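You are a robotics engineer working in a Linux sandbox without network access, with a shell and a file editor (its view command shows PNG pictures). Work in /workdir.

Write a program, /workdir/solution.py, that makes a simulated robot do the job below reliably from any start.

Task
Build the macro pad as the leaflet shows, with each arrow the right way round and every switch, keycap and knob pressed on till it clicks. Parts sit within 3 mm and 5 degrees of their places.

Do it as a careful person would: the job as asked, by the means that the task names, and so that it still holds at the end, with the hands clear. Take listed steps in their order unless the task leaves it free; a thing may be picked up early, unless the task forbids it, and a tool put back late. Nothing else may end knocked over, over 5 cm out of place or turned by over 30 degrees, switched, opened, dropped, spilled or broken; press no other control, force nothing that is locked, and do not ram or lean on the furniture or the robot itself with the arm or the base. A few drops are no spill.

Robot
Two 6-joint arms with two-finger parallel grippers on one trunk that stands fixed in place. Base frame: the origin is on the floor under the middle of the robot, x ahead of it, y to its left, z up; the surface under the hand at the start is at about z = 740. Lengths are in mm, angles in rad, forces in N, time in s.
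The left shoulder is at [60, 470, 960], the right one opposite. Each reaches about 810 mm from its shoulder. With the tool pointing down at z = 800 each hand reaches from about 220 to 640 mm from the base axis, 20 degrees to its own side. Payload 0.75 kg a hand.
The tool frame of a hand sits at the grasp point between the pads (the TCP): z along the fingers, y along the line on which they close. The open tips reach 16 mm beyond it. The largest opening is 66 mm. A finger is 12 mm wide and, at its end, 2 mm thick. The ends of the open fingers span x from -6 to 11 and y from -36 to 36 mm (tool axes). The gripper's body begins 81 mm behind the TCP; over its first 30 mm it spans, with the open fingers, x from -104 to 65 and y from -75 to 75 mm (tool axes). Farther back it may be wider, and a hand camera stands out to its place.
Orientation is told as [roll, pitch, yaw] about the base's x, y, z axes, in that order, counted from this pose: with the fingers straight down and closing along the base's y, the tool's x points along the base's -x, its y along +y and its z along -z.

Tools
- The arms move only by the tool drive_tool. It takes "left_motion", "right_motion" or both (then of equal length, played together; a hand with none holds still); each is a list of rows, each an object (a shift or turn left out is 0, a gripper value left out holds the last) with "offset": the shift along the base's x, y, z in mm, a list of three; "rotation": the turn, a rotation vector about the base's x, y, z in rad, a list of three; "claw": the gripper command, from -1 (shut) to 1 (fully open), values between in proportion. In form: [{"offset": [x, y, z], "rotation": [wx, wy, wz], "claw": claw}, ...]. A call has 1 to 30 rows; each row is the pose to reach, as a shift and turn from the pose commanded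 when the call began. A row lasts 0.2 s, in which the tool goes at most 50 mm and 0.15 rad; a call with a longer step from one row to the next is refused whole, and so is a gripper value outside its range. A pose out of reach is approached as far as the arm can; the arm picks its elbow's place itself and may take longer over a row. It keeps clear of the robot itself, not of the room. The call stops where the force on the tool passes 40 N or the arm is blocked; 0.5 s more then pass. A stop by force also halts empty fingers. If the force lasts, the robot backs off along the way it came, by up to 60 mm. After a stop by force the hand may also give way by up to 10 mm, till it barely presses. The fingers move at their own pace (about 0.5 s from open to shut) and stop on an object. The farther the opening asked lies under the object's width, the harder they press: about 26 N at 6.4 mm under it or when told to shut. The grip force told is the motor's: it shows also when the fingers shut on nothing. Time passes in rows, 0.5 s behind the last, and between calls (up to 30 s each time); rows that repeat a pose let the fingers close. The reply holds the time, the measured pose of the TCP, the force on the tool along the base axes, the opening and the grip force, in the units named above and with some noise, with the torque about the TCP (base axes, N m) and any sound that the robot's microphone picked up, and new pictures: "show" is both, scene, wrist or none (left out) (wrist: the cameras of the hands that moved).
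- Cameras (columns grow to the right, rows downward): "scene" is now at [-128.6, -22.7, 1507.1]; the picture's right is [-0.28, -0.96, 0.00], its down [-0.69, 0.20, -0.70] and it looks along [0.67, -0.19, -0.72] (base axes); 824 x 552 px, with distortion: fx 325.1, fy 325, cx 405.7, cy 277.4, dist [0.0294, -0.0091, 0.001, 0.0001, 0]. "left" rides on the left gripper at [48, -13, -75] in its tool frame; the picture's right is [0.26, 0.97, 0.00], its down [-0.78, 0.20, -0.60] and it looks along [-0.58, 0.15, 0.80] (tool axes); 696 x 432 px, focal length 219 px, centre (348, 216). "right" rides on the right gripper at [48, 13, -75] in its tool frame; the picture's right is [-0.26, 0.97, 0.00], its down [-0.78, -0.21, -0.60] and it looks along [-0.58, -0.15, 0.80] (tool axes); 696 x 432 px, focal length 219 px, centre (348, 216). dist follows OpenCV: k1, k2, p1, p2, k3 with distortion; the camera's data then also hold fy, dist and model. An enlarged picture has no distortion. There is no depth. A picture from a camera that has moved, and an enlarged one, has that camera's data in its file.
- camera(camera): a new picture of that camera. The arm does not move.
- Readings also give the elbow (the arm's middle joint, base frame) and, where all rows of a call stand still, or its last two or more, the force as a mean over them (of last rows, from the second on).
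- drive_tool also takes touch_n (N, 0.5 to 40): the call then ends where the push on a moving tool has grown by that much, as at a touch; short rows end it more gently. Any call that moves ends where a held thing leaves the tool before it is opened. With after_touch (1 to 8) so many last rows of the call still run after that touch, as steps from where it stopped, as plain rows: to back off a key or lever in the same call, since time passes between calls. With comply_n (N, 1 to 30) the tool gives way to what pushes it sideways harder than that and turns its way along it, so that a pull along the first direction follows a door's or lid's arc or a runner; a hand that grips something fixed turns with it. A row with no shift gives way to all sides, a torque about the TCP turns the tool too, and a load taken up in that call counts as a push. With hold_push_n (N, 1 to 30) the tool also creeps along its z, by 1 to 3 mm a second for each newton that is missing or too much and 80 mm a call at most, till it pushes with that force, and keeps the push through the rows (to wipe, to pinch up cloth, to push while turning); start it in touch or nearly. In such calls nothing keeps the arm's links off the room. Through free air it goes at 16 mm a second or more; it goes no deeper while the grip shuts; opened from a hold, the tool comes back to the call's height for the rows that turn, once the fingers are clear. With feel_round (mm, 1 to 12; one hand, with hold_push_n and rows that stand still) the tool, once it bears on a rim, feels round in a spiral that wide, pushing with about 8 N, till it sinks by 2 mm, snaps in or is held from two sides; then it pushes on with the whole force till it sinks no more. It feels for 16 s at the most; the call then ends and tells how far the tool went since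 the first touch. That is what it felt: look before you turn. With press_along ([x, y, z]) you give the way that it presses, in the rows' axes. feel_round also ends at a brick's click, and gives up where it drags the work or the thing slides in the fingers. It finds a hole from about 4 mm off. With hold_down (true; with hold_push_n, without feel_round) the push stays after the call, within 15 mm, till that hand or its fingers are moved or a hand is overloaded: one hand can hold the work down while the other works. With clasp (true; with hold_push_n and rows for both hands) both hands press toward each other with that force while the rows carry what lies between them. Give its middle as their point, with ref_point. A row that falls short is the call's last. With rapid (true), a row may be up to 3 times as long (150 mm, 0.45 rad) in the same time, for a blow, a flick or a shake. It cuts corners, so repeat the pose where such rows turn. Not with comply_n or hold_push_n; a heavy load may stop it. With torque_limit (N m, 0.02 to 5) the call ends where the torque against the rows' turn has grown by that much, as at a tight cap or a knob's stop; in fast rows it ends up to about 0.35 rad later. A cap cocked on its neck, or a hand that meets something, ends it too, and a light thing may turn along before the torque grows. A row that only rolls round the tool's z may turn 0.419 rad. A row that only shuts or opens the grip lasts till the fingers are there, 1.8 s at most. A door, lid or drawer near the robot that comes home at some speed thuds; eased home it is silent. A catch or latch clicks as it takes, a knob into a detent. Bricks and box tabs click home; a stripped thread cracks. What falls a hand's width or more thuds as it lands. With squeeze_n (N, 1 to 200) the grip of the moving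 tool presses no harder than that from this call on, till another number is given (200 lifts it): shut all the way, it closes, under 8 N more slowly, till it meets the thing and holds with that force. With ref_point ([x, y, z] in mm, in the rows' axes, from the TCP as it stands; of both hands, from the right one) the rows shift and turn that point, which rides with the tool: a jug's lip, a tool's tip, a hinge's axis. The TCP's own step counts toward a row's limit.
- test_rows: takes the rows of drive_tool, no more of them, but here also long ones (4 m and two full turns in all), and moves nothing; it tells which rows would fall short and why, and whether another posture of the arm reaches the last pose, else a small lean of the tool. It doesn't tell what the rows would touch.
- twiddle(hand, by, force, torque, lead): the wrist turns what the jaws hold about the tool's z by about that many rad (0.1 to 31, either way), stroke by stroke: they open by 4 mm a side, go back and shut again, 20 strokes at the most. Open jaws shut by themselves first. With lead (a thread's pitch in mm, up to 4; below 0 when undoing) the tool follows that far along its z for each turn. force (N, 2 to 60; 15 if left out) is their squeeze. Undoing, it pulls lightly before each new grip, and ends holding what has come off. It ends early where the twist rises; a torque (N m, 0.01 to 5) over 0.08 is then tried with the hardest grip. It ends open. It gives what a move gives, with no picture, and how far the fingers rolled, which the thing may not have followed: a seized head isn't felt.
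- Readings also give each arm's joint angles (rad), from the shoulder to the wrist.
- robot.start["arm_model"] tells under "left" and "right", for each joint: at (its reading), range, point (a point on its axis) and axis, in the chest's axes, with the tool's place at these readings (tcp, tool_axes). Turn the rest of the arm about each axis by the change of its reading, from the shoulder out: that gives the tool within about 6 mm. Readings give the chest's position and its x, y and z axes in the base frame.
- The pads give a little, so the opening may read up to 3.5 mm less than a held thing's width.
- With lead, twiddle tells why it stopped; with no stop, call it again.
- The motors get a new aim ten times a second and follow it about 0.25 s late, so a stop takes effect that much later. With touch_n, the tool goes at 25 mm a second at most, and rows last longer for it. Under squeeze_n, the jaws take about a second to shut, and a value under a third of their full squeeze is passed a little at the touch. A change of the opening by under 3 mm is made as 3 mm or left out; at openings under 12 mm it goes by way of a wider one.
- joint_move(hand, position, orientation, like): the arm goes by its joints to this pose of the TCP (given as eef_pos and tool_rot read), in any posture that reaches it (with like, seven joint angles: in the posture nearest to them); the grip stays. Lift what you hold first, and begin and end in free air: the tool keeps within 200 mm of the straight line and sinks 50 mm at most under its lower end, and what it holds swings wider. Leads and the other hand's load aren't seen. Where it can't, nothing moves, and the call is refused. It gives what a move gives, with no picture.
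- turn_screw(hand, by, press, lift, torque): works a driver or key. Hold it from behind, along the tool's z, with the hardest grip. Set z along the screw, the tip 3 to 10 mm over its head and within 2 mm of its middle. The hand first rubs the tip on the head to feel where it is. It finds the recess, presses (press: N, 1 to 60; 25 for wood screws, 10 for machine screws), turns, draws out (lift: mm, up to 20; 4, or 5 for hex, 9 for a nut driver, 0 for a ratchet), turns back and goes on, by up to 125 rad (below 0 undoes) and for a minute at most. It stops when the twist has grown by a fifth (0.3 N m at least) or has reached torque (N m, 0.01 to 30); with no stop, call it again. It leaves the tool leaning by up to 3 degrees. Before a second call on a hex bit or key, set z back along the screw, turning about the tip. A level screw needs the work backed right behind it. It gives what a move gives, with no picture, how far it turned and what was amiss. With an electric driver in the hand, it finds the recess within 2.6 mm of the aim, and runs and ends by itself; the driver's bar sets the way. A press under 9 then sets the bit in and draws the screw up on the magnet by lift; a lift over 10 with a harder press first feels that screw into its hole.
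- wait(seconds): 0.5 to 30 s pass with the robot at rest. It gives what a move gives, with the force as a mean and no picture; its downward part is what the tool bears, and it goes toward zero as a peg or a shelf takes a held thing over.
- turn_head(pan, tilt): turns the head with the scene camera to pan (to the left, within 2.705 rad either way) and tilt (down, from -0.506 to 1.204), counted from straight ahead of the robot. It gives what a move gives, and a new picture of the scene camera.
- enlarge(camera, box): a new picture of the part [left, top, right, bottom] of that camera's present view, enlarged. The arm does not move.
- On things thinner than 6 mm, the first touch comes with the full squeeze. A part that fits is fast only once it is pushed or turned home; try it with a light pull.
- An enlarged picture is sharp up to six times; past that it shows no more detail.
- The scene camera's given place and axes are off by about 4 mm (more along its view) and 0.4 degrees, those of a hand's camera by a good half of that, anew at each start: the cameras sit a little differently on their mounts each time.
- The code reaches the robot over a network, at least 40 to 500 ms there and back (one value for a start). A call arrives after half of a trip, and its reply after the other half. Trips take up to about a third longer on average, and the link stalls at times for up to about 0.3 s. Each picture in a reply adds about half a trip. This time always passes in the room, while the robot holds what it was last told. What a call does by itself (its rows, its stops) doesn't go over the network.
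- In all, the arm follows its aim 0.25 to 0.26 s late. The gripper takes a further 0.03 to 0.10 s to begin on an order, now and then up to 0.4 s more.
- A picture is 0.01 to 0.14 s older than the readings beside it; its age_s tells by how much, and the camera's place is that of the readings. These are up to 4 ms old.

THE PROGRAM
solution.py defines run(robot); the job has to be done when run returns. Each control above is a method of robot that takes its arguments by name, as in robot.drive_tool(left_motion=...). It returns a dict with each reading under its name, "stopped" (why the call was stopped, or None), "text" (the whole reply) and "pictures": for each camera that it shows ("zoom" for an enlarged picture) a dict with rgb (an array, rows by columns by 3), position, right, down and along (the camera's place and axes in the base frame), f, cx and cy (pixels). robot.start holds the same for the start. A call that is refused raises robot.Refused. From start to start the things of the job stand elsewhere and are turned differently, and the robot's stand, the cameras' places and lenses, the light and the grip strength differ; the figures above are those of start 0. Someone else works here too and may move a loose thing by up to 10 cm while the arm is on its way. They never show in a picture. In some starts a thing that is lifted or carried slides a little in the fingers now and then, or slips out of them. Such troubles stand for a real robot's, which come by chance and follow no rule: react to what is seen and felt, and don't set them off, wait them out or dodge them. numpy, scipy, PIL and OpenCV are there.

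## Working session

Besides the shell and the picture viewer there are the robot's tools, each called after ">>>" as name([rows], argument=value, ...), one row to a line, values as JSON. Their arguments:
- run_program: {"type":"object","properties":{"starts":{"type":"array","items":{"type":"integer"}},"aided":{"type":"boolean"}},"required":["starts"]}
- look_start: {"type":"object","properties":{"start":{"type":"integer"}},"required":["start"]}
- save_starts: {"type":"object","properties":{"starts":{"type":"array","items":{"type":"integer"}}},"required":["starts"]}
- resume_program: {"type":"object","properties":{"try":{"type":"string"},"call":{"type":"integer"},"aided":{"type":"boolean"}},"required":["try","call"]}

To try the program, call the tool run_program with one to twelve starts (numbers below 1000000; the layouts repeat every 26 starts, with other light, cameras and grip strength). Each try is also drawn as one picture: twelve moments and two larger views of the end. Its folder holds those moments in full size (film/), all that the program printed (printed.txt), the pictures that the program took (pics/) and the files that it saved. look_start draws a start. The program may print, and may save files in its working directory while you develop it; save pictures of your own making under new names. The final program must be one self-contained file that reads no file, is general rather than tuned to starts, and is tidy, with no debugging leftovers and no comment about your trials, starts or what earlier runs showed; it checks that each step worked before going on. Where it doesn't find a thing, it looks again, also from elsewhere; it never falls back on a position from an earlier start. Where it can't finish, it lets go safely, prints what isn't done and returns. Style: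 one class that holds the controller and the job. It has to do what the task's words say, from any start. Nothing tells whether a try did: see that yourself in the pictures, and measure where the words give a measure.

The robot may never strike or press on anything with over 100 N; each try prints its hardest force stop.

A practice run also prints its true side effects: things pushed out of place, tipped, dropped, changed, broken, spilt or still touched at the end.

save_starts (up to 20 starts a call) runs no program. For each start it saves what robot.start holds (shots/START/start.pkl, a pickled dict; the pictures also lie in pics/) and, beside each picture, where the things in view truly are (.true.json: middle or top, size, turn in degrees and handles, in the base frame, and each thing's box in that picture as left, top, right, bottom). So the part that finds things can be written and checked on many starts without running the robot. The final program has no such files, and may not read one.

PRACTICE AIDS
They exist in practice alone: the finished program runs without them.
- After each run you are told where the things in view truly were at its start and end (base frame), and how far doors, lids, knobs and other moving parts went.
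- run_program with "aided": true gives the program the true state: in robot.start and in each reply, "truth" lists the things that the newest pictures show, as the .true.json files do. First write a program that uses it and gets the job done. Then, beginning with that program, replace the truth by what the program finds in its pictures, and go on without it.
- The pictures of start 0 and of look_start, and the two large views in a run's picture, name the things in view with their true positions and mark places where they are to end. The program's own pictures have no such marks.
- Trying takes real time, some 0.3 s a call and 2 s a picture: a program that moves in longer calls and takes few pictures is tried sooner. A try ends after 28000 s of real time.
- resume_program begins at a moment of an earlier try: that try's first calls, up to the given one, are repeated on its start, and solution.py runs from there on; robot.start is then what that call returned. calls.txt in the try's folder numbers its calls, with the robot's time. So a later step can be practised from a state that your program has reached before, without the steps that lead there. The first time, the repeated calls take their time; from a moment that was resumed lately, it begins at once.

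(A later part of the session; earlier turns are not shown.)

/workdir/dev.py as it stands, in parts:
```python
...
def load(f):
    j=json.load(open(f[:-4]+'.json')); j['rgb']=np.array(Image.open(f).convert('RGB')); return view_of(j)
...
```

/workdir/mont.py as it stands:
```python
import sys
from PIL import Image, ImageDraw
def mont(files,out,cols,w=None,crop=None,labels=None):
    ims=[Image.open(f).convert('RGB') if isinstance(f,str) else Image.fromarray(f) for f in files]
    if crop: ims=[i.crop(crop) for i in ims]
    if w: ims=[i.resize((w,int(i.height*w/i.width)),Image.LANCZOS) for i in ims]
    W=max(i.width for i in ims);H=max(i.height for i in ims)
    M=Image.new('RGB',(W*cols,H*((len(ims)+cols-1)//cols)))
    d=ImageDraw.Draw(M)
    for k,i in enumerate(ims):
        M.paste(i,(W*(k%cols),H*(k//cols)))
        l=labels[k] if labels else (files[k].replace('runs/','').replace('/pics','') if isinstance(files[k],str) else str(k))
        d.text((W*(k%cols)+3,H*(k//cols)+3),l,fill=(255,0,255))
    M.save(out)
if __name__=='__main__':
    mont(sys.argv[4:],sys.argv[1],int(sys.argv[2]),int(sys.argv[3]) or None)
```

View /workdir/runs/049_start1056/film.png

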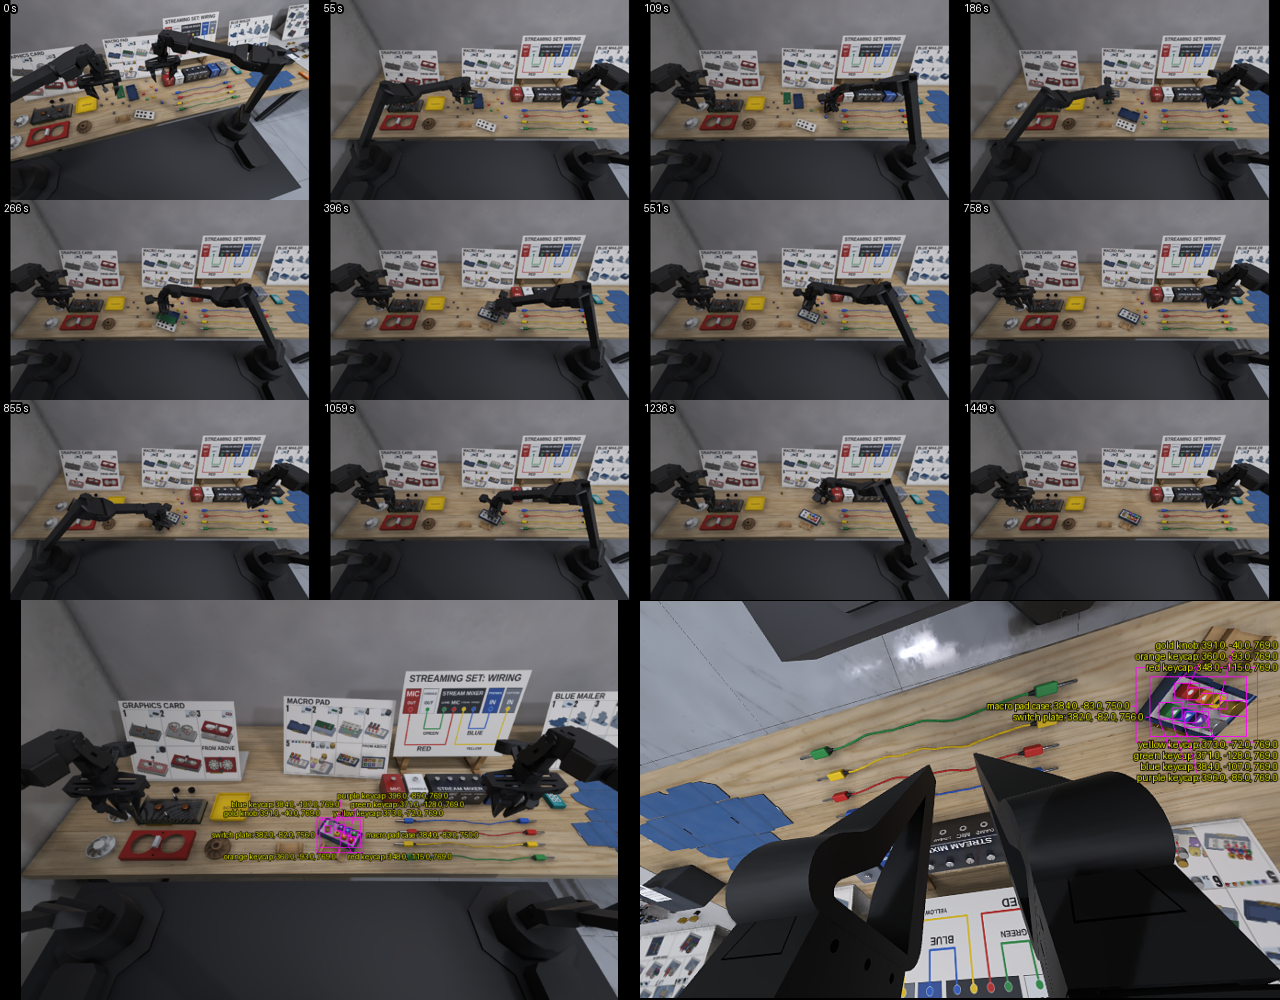

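```bash
cd /workdir; sed -n 240,330p runs/049_start1056/calls.txt | awk '{printf "%s:%s:%s ", $1,$2,substr($4,1,3)}'; echo; ls runs/049_start1056/pics | grep png | tr '\n' ' ' | cut -c1-2400; cat runs/049_start1056/pics/$(ls runs/049_start1056/pics | grep zoom.json | tail -1)
```

```text
240:583.8:dri 241:588.9:dri 242:594.4:dri 243:598.0:dri 244:598.4:enl 245:600.8:dri 246:601.9:joi 247:606.7:dri 248:609.0:dri 249:610.3:tur 250:610.9:enl 251:611.4:enl 252:612.0:enl 253:612.6:enl 254:613.1:enl 255:613.7:enl 256:624.0:dri 257:627.7:dri 258:628.1:enl 259:634.1:dri 260:636.2:dri 261:637.3:joi 262:641.5:dri 263:642.9:tur 264:643.4:enl 265:644.0:enl 266:644.5:enl 267:645.0:enl 268:645.6:enl 269:646.3:enl 270:656.0:dri 271:659.7:dri 272:660.1:enl 273:666.3:dri 274:666.8:enl 275:674.6:dri 276:681.1:dri 277:681.5:enl 278:684.2:dri 279:686.4:dri 280:688.8:dri 281:691.1:dri 282:693.4:dri 283:695.7:dri 284:697.1:dri 285:702.3:dri 286:702.6:enl 287:703.5:enl 288:707.0:dri 289:709.3:dri 290:711.6:dri 291:715.6:dri 292:718.3:dri 293:720.0:dri 294:721.8:dri 295:723.1:dri 296:725.1:dri 297:726.8:dri 298:731.5:dri 299:736.3:dri 300:739.2:dri 301:739.6:enl 302:746.9:dri 303:748.6:dri 304:749.8:joi 305:754.9:dri 306:756.2:dri 307:757.7:tur 308:758.2:enl 309:758.9:enl 310:759.4:enl 311:760.0:enl 312:760.6:enl 313:761.2:enl 314:770.8:dri 315:773.7:dri 316:774.1:enl 317:785.4:dri 318:789.9:dri 319:792.4:dri 320:792.8:enl 321:795.5:dri 322:797.9:dri 323:799.7:dri 324:802.4:dri 325:804.1:dri 326:805.2:joi 327:809.5:dri 328:810.8:tur 329:811.5:enl 330:812.2:enl 
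000_left.png 000_right.png 000_scene.png 006_scene.png 007_zoom.png 008_zoom.png 009_zoom.png 010_zoom.png 011_zoom.png 012_zoom.png 015_zoom.png 016_zoom.png 019_zoom.png 022_zoom.png 027_zoom.png 028_zoom.png 031_zoom.png 034_zoom.png 036_scene.png 037_zoom.png 038_zoom.png 039_zoom.png 040_zoom.png 041_zoom.png 042_zoom.png 045_zoom.png 054_zoom.png 063_zoom.png 071_zoom.png 078_zoom.png 089_zoom.png 093_zoom.png 101_zoom.png 102_zoom.png 104_zoom.png 114_zoom.png 115_zoom.png 118_scene.png 119_zoom.png 120_zoom.png 121_zoom.png 122_zoom.png 123_zoom.png 124_zoom.png 128_zoom.png 129_zoom.png 135_zoom.png 136_zoom.png 138_zoom.png 145_zoom.png 146_zoom.png 149_scene.png 150_zoom.png 151_zoom.png 152_zoom.png 153_zoom.png 154_zoom.png 155_zoom.png 158_zoom.png 165_zoom.png 166_zoom.png 168_zoom.png 175_zoom.png 176_zoom.png 179_scene.png 180_zoom.png 181_zoom.png 182_zoom.png 183_zoom.png 184_zoom.png 185_zoom.png 188_zoom.png 194_zoom.png 195_zoom.png 210_zoom.png 218_zoom.png 219_zoom.png 233_zoom.png 240_zoom.png 248_zoom.png 254_zoom.png 255_zoom.png 268_zoom.png 273_zoom.png 282_zoom.png 287_scene.png 288_zoom.png 289_zoom.png 290_zoom.png 291_zoom.png 292_zoom.png 293_zoom.png 296_zoom.png 301_scene.png 302_zoom.png 303_zoom.png 304_zoom.png 305_zoom.png 306_zoom.png 307_zoom.png 310_zoom.png 312_zoom.png 316_zoom.png 325_zoom.png 326_zoom.png 341_zoom.png 348_scene.png 349_zoom.png 350_zoom.png 351_zoom.png 352_zoom.png 353_zoom.png 354_zoom.png 357_zoom.png 361_zoom.png 370_scene.png 371_zoom.png 372_zoom.png 373_zoom.png 374_zoom.png 375_zoom.png 376_zoom.png 379_zoom.png 381_zoom.png 386_zoom.png 395_zoom.png 398_zoom.png 404_zoom.png 405_zoom.png 420_zoom.png 422_zoom.png 430_zoom.png 437_zoom.png 441_zoom.png 447_zoom.png 448_zoom.png 459_zoom.png 466_zoom.png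 467_zoom.png 482_zoom.png 489_zoom.png 490_zoom.png 503_zoom.png 509_zoom.png 510_zoom.png 524_zoom.png 529_zoom.png 530_zoom.png 540_zoom.png 549_zoom.png 550_zoom.png 561_zoom.png 568_zoom.png 569_zoom.png 584_zoom.png 590_zoom.png 591_zoom.png 605_zoom.png 613_zoom.png 614_zoom.png 
{"position": [451.4, -125.4, 858.8], "right": [-0.9106, -0.3951, 0.1215], "down": [-0.0885, 0.4737, 0.8763], "along": [-0.4037, 0.7872, -0.4662], "f": 372.6, "cx": 168.6, "cy": 367.4, "age_s": 0.024}
```

```bash
cd /workdir; P=runs/049_start1056/pics; python3 mont.py tmp/m.png 4 400 $P/282_zoom.png $P/296_zoom.png $P/310_zoom.png $P/312_zoom.png $P/316_zoom.png $P/341_zoom.png $P/357_zoom.png $P/361_zoom.png; for i in 282 296 310 312 316 341 357 361; do python3 -c "
import json;c=json.load(open('$P/${i}_zoom.json'));print($i,c['position'],c['along'],round(c['f']))"; done
```

```text
282 [313.0, -48.4, 863.7] [-0.1779, 0.5693, -0.8026] 1315
296 [252.9, 70.8, 908.7] [0.0356, -0.0959, -0.9948] 1168
310 [253.1, 71.7, 907.9] [0.0396, -0.0938, -0.9948] 1168
312 [183.0, 129.2, 883.7] [0.5187, -0.4593, -0.7211] 1250
316 [214.3, 21.8, 861.4] [0.6456, 0.2392, -0.7252] 1315
341 [367.5, 155.1, 929.5] [0.058, -0.0871, -0.9945] 1315
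357 [365.7, 156.9, 907.8] [0.0735, -0.0723, -0.9947] 1154
361 [396.2, 98.3, 868.5] [-0.1175, 0.5747, -0.81] 1260
```

View /workdir/tmp/m.png

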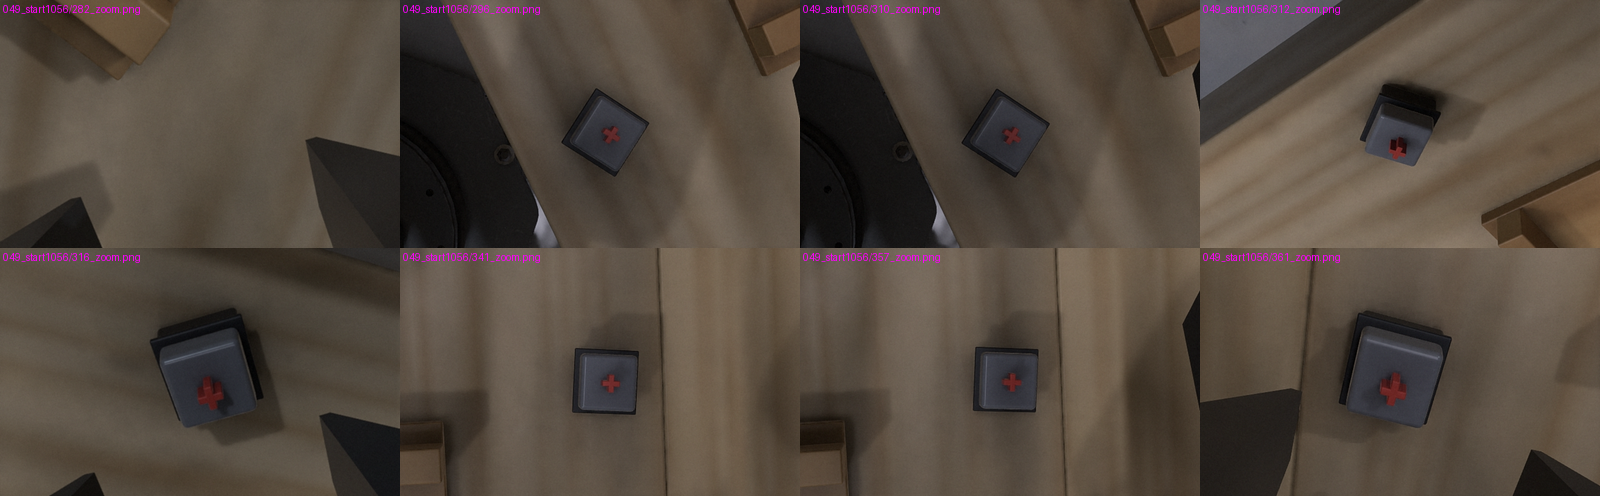

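```bash
cd /workdir; ./mk.sh; wc -l solution.py; cat src/e_scene.py | sed -n 120,211p; cat src/f_plan.py | sed -n 1,145p
```

```text
2269 solution.py
        results.append(fit([view], shape, start, spread, (8, 5, 3) if reach * scale > 15 else (5, 3)))
    return max(results, key=lambda found: found.score)


def fit_small(view, thing, place, merit):
    """The best sighting of a small part at a lead of some merit."""
    starts = [flat(*place[:2], TABLE, yaw) for yaw in np.arange(0, 2 * np.pi / thing.symmetry - 0.01, np.pi / 8)]
    part = cropped(view, place + block(50, 50, -10, 10), 8)
    found = fit_on_level(part, thing.shape, starts, 7, [5, 5, 0.1, 0.002, 0.002, 0.3], 6)
    found.score *= min(1.0, 0.3 + merit)
    return found


def evidence(found):
    """How much speaks for a fit: edges that match, the less so if one of the part's colours is lacking."""
    return max(found.score - 0.25, 0) * found.count * (0.4 if found.lacking else 1)


def fit_stray(view, thing, place, levels):
    """The likeliest ways in which a small part lies near a place: as it can rest on some levels, or any way."""
    def turned(tilt, heading, spin=0.0):
        return flat(*place, heading) @ pose(turn=(0, tilt, 0)) @ flat(*-thing.boxes[0, :3], spin)

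    results, reach = [], 20 * view.f / norm(place - view.frame[:3, 3])
    for level, tilt in itertools.product(levels, RESTING_TILTS[thing.kind]):
        height = level + turned(tilt, 0)[2, 3] - apply(turned(tilt, 0), thing.shape.corners)[:, 2].min()
        starts = [turned(tilt, heading) for heading in np.arange(24) * np.pi / 12]
        for start in search(view, thing.shape, [raised(start, height - start[2, 3]) for start in starts], reach, 3, 4):
            start[:3, 3] = on_level(view, project(view, start[:3, 3]), height)
            results.append(fit([view], thing.shape, start, [4, 4, 0.4, 0.02, 0.02, 0.2], (10, 6, 3)))
            results[-1].resting = True
    for tilt in np.linspace(0, np.pi, 9):
        starts = [turned(tilt, heading, spin) for spin in np.arange(1 if thing.kind == "knob" else 4) * np.pi / 8
                  for heading in np.linspace(0, 2 * np.pi, max(round(16 * np.sin(tilt)), 4), endpoint=False)]
        for start in search(view, thing.shape, starts, reach, 3, 3):
            results.append(fit([view], thing.shape, start, [4, 4, 4, 0.2, 0.2, 0.2], (12, 8, 5, 3)))
            results[-1].resting = False
    kept = []
    for found in sorted(results, key=lambda found: -evidence(found) * (1.5 if found.resting else 1)):
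        if all(norm(gap(found.frame, other.frame)[:3]) > 5 or found.frame[:3, 2] @ other.frame[:3, 2] < 0.97
               for other in kept):
            kept.append(found)
    return kept


def fit_large(view, thing, place, yaw):
    """The best sighting at a lead of the case, which stands on the bench, or of a part that may lie on something."""
    if thing.kind == "case":
        spread = [9, 9, 0.1, 0.002, 0.002, 0.1]
        starts = [flat(*place[:2], TABLE, yaw + skew) for skew in np.linspace(-0.2, 0.2, 9)]
    else:
        spread = [9, 9, 5, 0.2, 0.2, 0.1]
        starts = [flat(*place, yaw + skew) @ pose(turn=(roll, pitch, 0))
                  for skew in np.linspace(-0.16, 0.16, 5) for roll in (-0.3, 0, 0.3) for pitch in (-0.18, 0, 0.18)]
    part = cropped(view, place + block(190, 190, -15, 25), 8)
    return max((fit_on_level(part, thing.shape, [start @ flat(0, 0, 0, turn) for start in starts], 16, spread, 4)
                for turn in (0, np.pi)), key=lambda found: found.score)


def distinct(sightings):
    """The sightings that are not of the same thing, the best first."""
    kept = []
    for found in sorted(sightings, key=lambda found: -found.score):
        if all(norm(gap(found.frame, other.frame)[:3]) > 12 for other in kept):
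            kept.append(found)
    return kept


def covered(view, height, bodies):
    """The cells of a level that these bodies (sets of points) hide in a view, with a margin."""
    mask = np.zeros(view.rgb.shape[:2], np.uint8)
    for points in bodies:
        cv2.fillConvexPoly(mask, cv2.convexHull(project(view, points).astype(np.int32)), 1)
    return cv2.remap(mask, bench_pixels(view, height), None, cv2.INTER_NEAREST) > 0


def clutter_of(bench, known, eye):
    """A guess at the height of all that is neither bare bench nor a part, from how much of the bench it hides."""
    other = (~bench.bare & ~grown(known, 4)).astype(np.uint8)
    wooden = cv2.morphologyEx(other & bench.wood, cv2.MORPH_OPEN, disc(4))
    other = cv2.morphologyEx(other & ~bench.wood, cv2.MORPH_OPEN, np.ones((2, 2)))
    other = cv2.morphologyEx(other, cv2.MORPH_CLOSE, disc(4)) > 0
    solid, utmost = other & bench.seen, np.zeros(BENCH_CELLS)
    for height in range(5, 200, 5):
        ray = bench_points(ALL_CELLS, TABLE + height) - eye
        solid &= (other & bench.seen)[bench_cells(eye + ray * (eye[2] - TABLE) / (eye[2] - TABLE - height))]
        utmost += 5 * solid
    runs = np.cumsum((~other).ravel("F") | (np.arange(other.size) % len(other) == 0)).reshape(other.shape, order="F")
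    peaks = np.zeros(runs.max() + 1)
    np.maximum.at(peaks, runs, utmost)
    heights = np.maximum(np.minimum(0.5 * peaks[runs], utmost), 12) * other
    return np.maximum(heights, 18 * grown(wooden, 10)).astype(np.float32)


# ---------------------------------------------------------------- grasps, reach and room

TILTS = 0.15 * np.arange(-6, 5)
# Costs in planning: of putting a thing down on its way, of each radian it stays tilted, and of the impossible.
DETOUR, RIGHTING, OUT_OF_REACH = 4.0, 15.0, 1000.0
HAND_BODY = np.array([(side * (35 - 0.2 * abs(y)), y, -81) for side in (1, -1) for y in range(-75, 76, 25)]
                     + [(x, y, z) for x, z in ((45, -71), (65, -78), (-58, -81), (-81, -81), (-104, -81))
                        for y in (-28, 0, 28)])


def grasp_pose(x, y, z, yaw, tilt, lean=0.0):
    """The tool's pose with the spot between its fingertips at a place; it tilts about the line on which they close."""
    slant = pose(turn=(0, tilt, 0)) @ pose(turn=(lean, 0, 0))
    return flat(x, y, z, yaw) @ slant @ DOWNWARD @ flat(-3, 0, 2.5 - FINGERTIP)


def grasps_at(places, low):
    """Poses of the tool on a part for each place (x, y, yaw) and each tilt, the fingertips' lowest corner at `low`."""
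    return np.array([[grasp_pose(x, y, low + 4.6 * abs(np.sin(tilt)) + 2.5 * np.cos(tilt), yaw, tilt) for tilt in TILTS]
                     for x, y, yaw in places])


def all_round(count, x=0.0, y=0.0):
    return [(x, y, yaw) for yaw in np.arange(count) * 2 * np.pi / count]


def kind(boxes, widths, grasps, scores, symmetry=1, drop=0.0, lean=0.0):
    """Boxes are given as middle, half size and rounding; `widths` are the part's at its grasps and the least opening
    that a grip on it can read; `scores` are what a sighting needs from afar and from close by. A part that snaps on
    is tipped by `lean` to find its seat, and then sinks by `drop`."""
    return dict(boxes=np.array(boxes, float), width=widths[0], least=widths[1], grasps=grasps, far_score=scores[0],
                near_score=scores[1], symmetry=symmetry, drop=drop, lean=lean)


CASE_WALLS = [place for side in (1, -1) for turn in (0, np.pi)
              for place in ((side * 65.8, 0, turn + np.pi / 2), (-23, side * 31.8, turn))]
SHAFTS = all_round(12, *KNOB_SPOTS["gold"]) + all_round(12, *KNOB_SPOTS["silver"])
KINDS = {
    "case": kind([(0, 0, 10.3, 69.3, 35.3, 10.3, 0), (0, -37, 6, 30, 3, 6, 0)], widths=(7, 3.5),
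                 grasps=grasps_at(CASE_WALLS, 14.4), scores=(0.36, 0.44)),
    "board": kind([(0, 0, 1, 62, 28, 1, 0), (40, 0, 9.3, 6, 19.5, 9.3, 0)], widths=(6, 3),
                  grasps=grasps_at(SHAFTS, 9.6), scores=(0.42, 0.52)),
    "plate": kind([(0, 0, 2.5, 62, 28, 2.5, 0)], widths=(56, 50),
                  grasps=grasps_at(all_round(2), 0.6), scores=(0.45, 0.55)),
    "switch": kind([(0, 0, 5.8, 7.3, 7.3, 5.8, 0)], widths=(13.5, 8),
                   grasps=grasps_at(all_round(4), 7.0), scores=(0.45, 0.42), symmetry=4, drop=5.0, lean=0.14),
    "cap": kind([(0, 0, 5.6, 8.5, 8.5, 5.6, 2.4)], widths=(18, 8.5),
                grasps=grasps_at(all_round(4), 2.6), scores=(0.5, 0.48), symmetry=4, drop=2.9, lean=0.14),
    "knob": kind([(0, 0, 7.8, 9.5, 9.5, 7.8, 9.5)], widths=(19, 13),
                 grasps=grasps_at(all_round(16), 4.5), scores=(0.44, 0.36), symmetry=16, drop=10.0, lean=0.3),
}
SLANTS = np.array(list(itertools.product(np.arange(48) * np.pi / 24, TILTS, (0, -0.15, 0.15, -0.3, 0.3))))
SLANTED_TOOLS = np.array([grasp_pose(0, 0, 0, *slant) for slant in SLANTS])
TILTED_TOOLS = np.array([grasp_pose(0, 0, 0, 0, tilt) for tilt in TILTS])


def strain(arm, tools, lean=0.0, caution=1.0):
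    """How awkward poses are for an arm: stretched out, with the wrist straight, or rolled near its stop."""
    upper, lower, hand = arm.links
    along, closing, tip = tools[..., :3, 2], tools[..., :3, 1], tools[..., :3, 3] - arm.shoulder
    cost = 0.0
    for angle in {0.0, lean}:
        outward = tip * [1, 1, 0] / norm(tip[..., :2])[..., None]
        ahead = np.sum(along * outward, -1, keepdims=True)
        pointing = along + (np.cos(angle) - 1) * (ahead * outward + along * UP) \
            + np.sin(angle) * (ahead * UP - along[..., 2:] * outward)
        wrist = tip - hand * pointing
        span = norm(wrist)
        bend = np.arccos(np.minimum((lower ** 2 + span ** 2 - upper ** 2) / (2 * lower * span), 1))
        fall = np.arcsin(wrist[..., 2] / span) - bend
        forearm = wrist * [1, 1, 0] * (np.cos(fall) / norm(wrist[..., :2]))[..., None] + np.sin(fall)[..., None] * UP
        hinge = np.cross(forearm, pointing)
        pitch = np.arctan2(norm(hinge), np.sum(forearm * pointing, -1))
        roll, twist = (np.arccos(np.clip(np.sum(hinge * axis, -1) / np.maximum(norm(hinge), 1e-6), -1, 1))
                       for axis in (closing, np.cross(UP, outward)))
        spare = upper + lower - span
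        awkward = np.maximum((80 - spare) / 30, 0) ** 2 + np.maximum((0.65 - pitch) / 0.18, 0) ** 2 + (roll / 3) ** 2
        possible = (spare > 8 + 8 * caution) & (span > 230) & (pitch > 0.2 + 0.12 * caution) \
            & (roll < 2.95 - 0.12 * caution) & (twist < 2.0)
        cost = np.maximum(cost, np.where(possible, awkward, OUT_OF_REACH))
    return cost


def hand_points(opening):
    """Points on the fingers and, last, on the gripper's body, in the tool frame."""
    fingers = [(x, side * (opening / 2 + depth), FINGERTIP - up)
               for side in (1, -1) for up in (0, 5, 10, 16, 24, 34, 46, 66)
               for x in np.linspace(-1.4 - 0.35 * up, 8.5 + 0.28 * up, 3) for depth in (0.1 * up, 1.4 + 0.4 * up)]
    return np.r_[fingers, HAND_BODY]


def distance_to(points, boxes):
    """From points to the nearest of some boxes."""
    rounding = boxes[:, 6]
    beyond = np.abs(points[..., None, :] - boxes[:, :3]) - boxes[:, 3:6] + rounding[:, None] * [1, 1, 0]
    sideways = norm(np.maximum(beyond[..., :2], 0)) - rounding
    return np.hypot(np.maximum(sideways, 0), np.maximum(beyond[..., 2], 0)).min(-1)


def crowding(tools, opening, things, clutter):
    """How near the hand comes to things, to other clutter and, with its body, to the bench."""
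    points = apply_each(tools, hand_points(opening))
    clear = np.minimum(points[..., -len(HAND_BODY):, 2].min(-1) - TABLE - 14, 9)
    for thing in things:
        clear = np.minimum(clear, distance_to(apply(inverse(thing.frame), points), thing.boxes).min(-1))
    cost = 3 * np.maximum((6 - clear) / 4, 0) ** 2 + 30 * (clear < 0.4)
    for radius, weight in ((0, 8), (6, 2), (14, 0.7)):
        heights = cv2.dilate(clutter, disc(radius))[bench_cells(points)]
        intrusion = np.where(heights > 0, TABLE + heights + 2 + radius / 2 - points[..., 2], 0).max(-1)
        cost = cost + weight * np.clip(intrusion / 10, 0, 4)
    return cost


def middle_of(thing, frame):
    return apply(frame, thing.boxes[0, :3])


def upright_on_bench(frame):
    return tilt_of(frame) < 0.2 and frame[2, 3] < TABLE + 7


def footprint(boxes):
    """Points all over the ground plan of some boxes."""
    return np.array([(x + a, y + b, 0) for x, y, _, long, wide, _, _ in boxes
                     for a in np.linspace(-long, long, int(long / 5) + 2)
                     for b in np.linspace(-wide, wide, int(wide / 5) + 2)])


def room_map(things, clutter, front):
    """For each cell of the bench, the distance to the nearest thing, clutter or the bench's front."""
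    taken = (clutter > 0).astype(np.uint8)
    taken[:int((front - BENCH_CORNER[0]) / CELL)] = 1
    for thing in things:
        rows, columns = bench_cells(apply(thing.frame, footprint(thing.boxes)))
        cv2.fillConvexPoly(taken, cv2.convexHull(np.c_[columns, rows].astype(np.int32)), 1)
    return CELL * cv2.distanceTransform(1 - taken, cv2.DIST_L2, 5)


def level_frames(places, yaws):
    frames = np.tile(np.eye(4), (len(places), 1, 1))
    frames[:, :3, :3] = Rotation.from_rotvec(np.outer(yaws, UP)).as_matrix()
    frames[:, :3, 3] = places
    return frames
```

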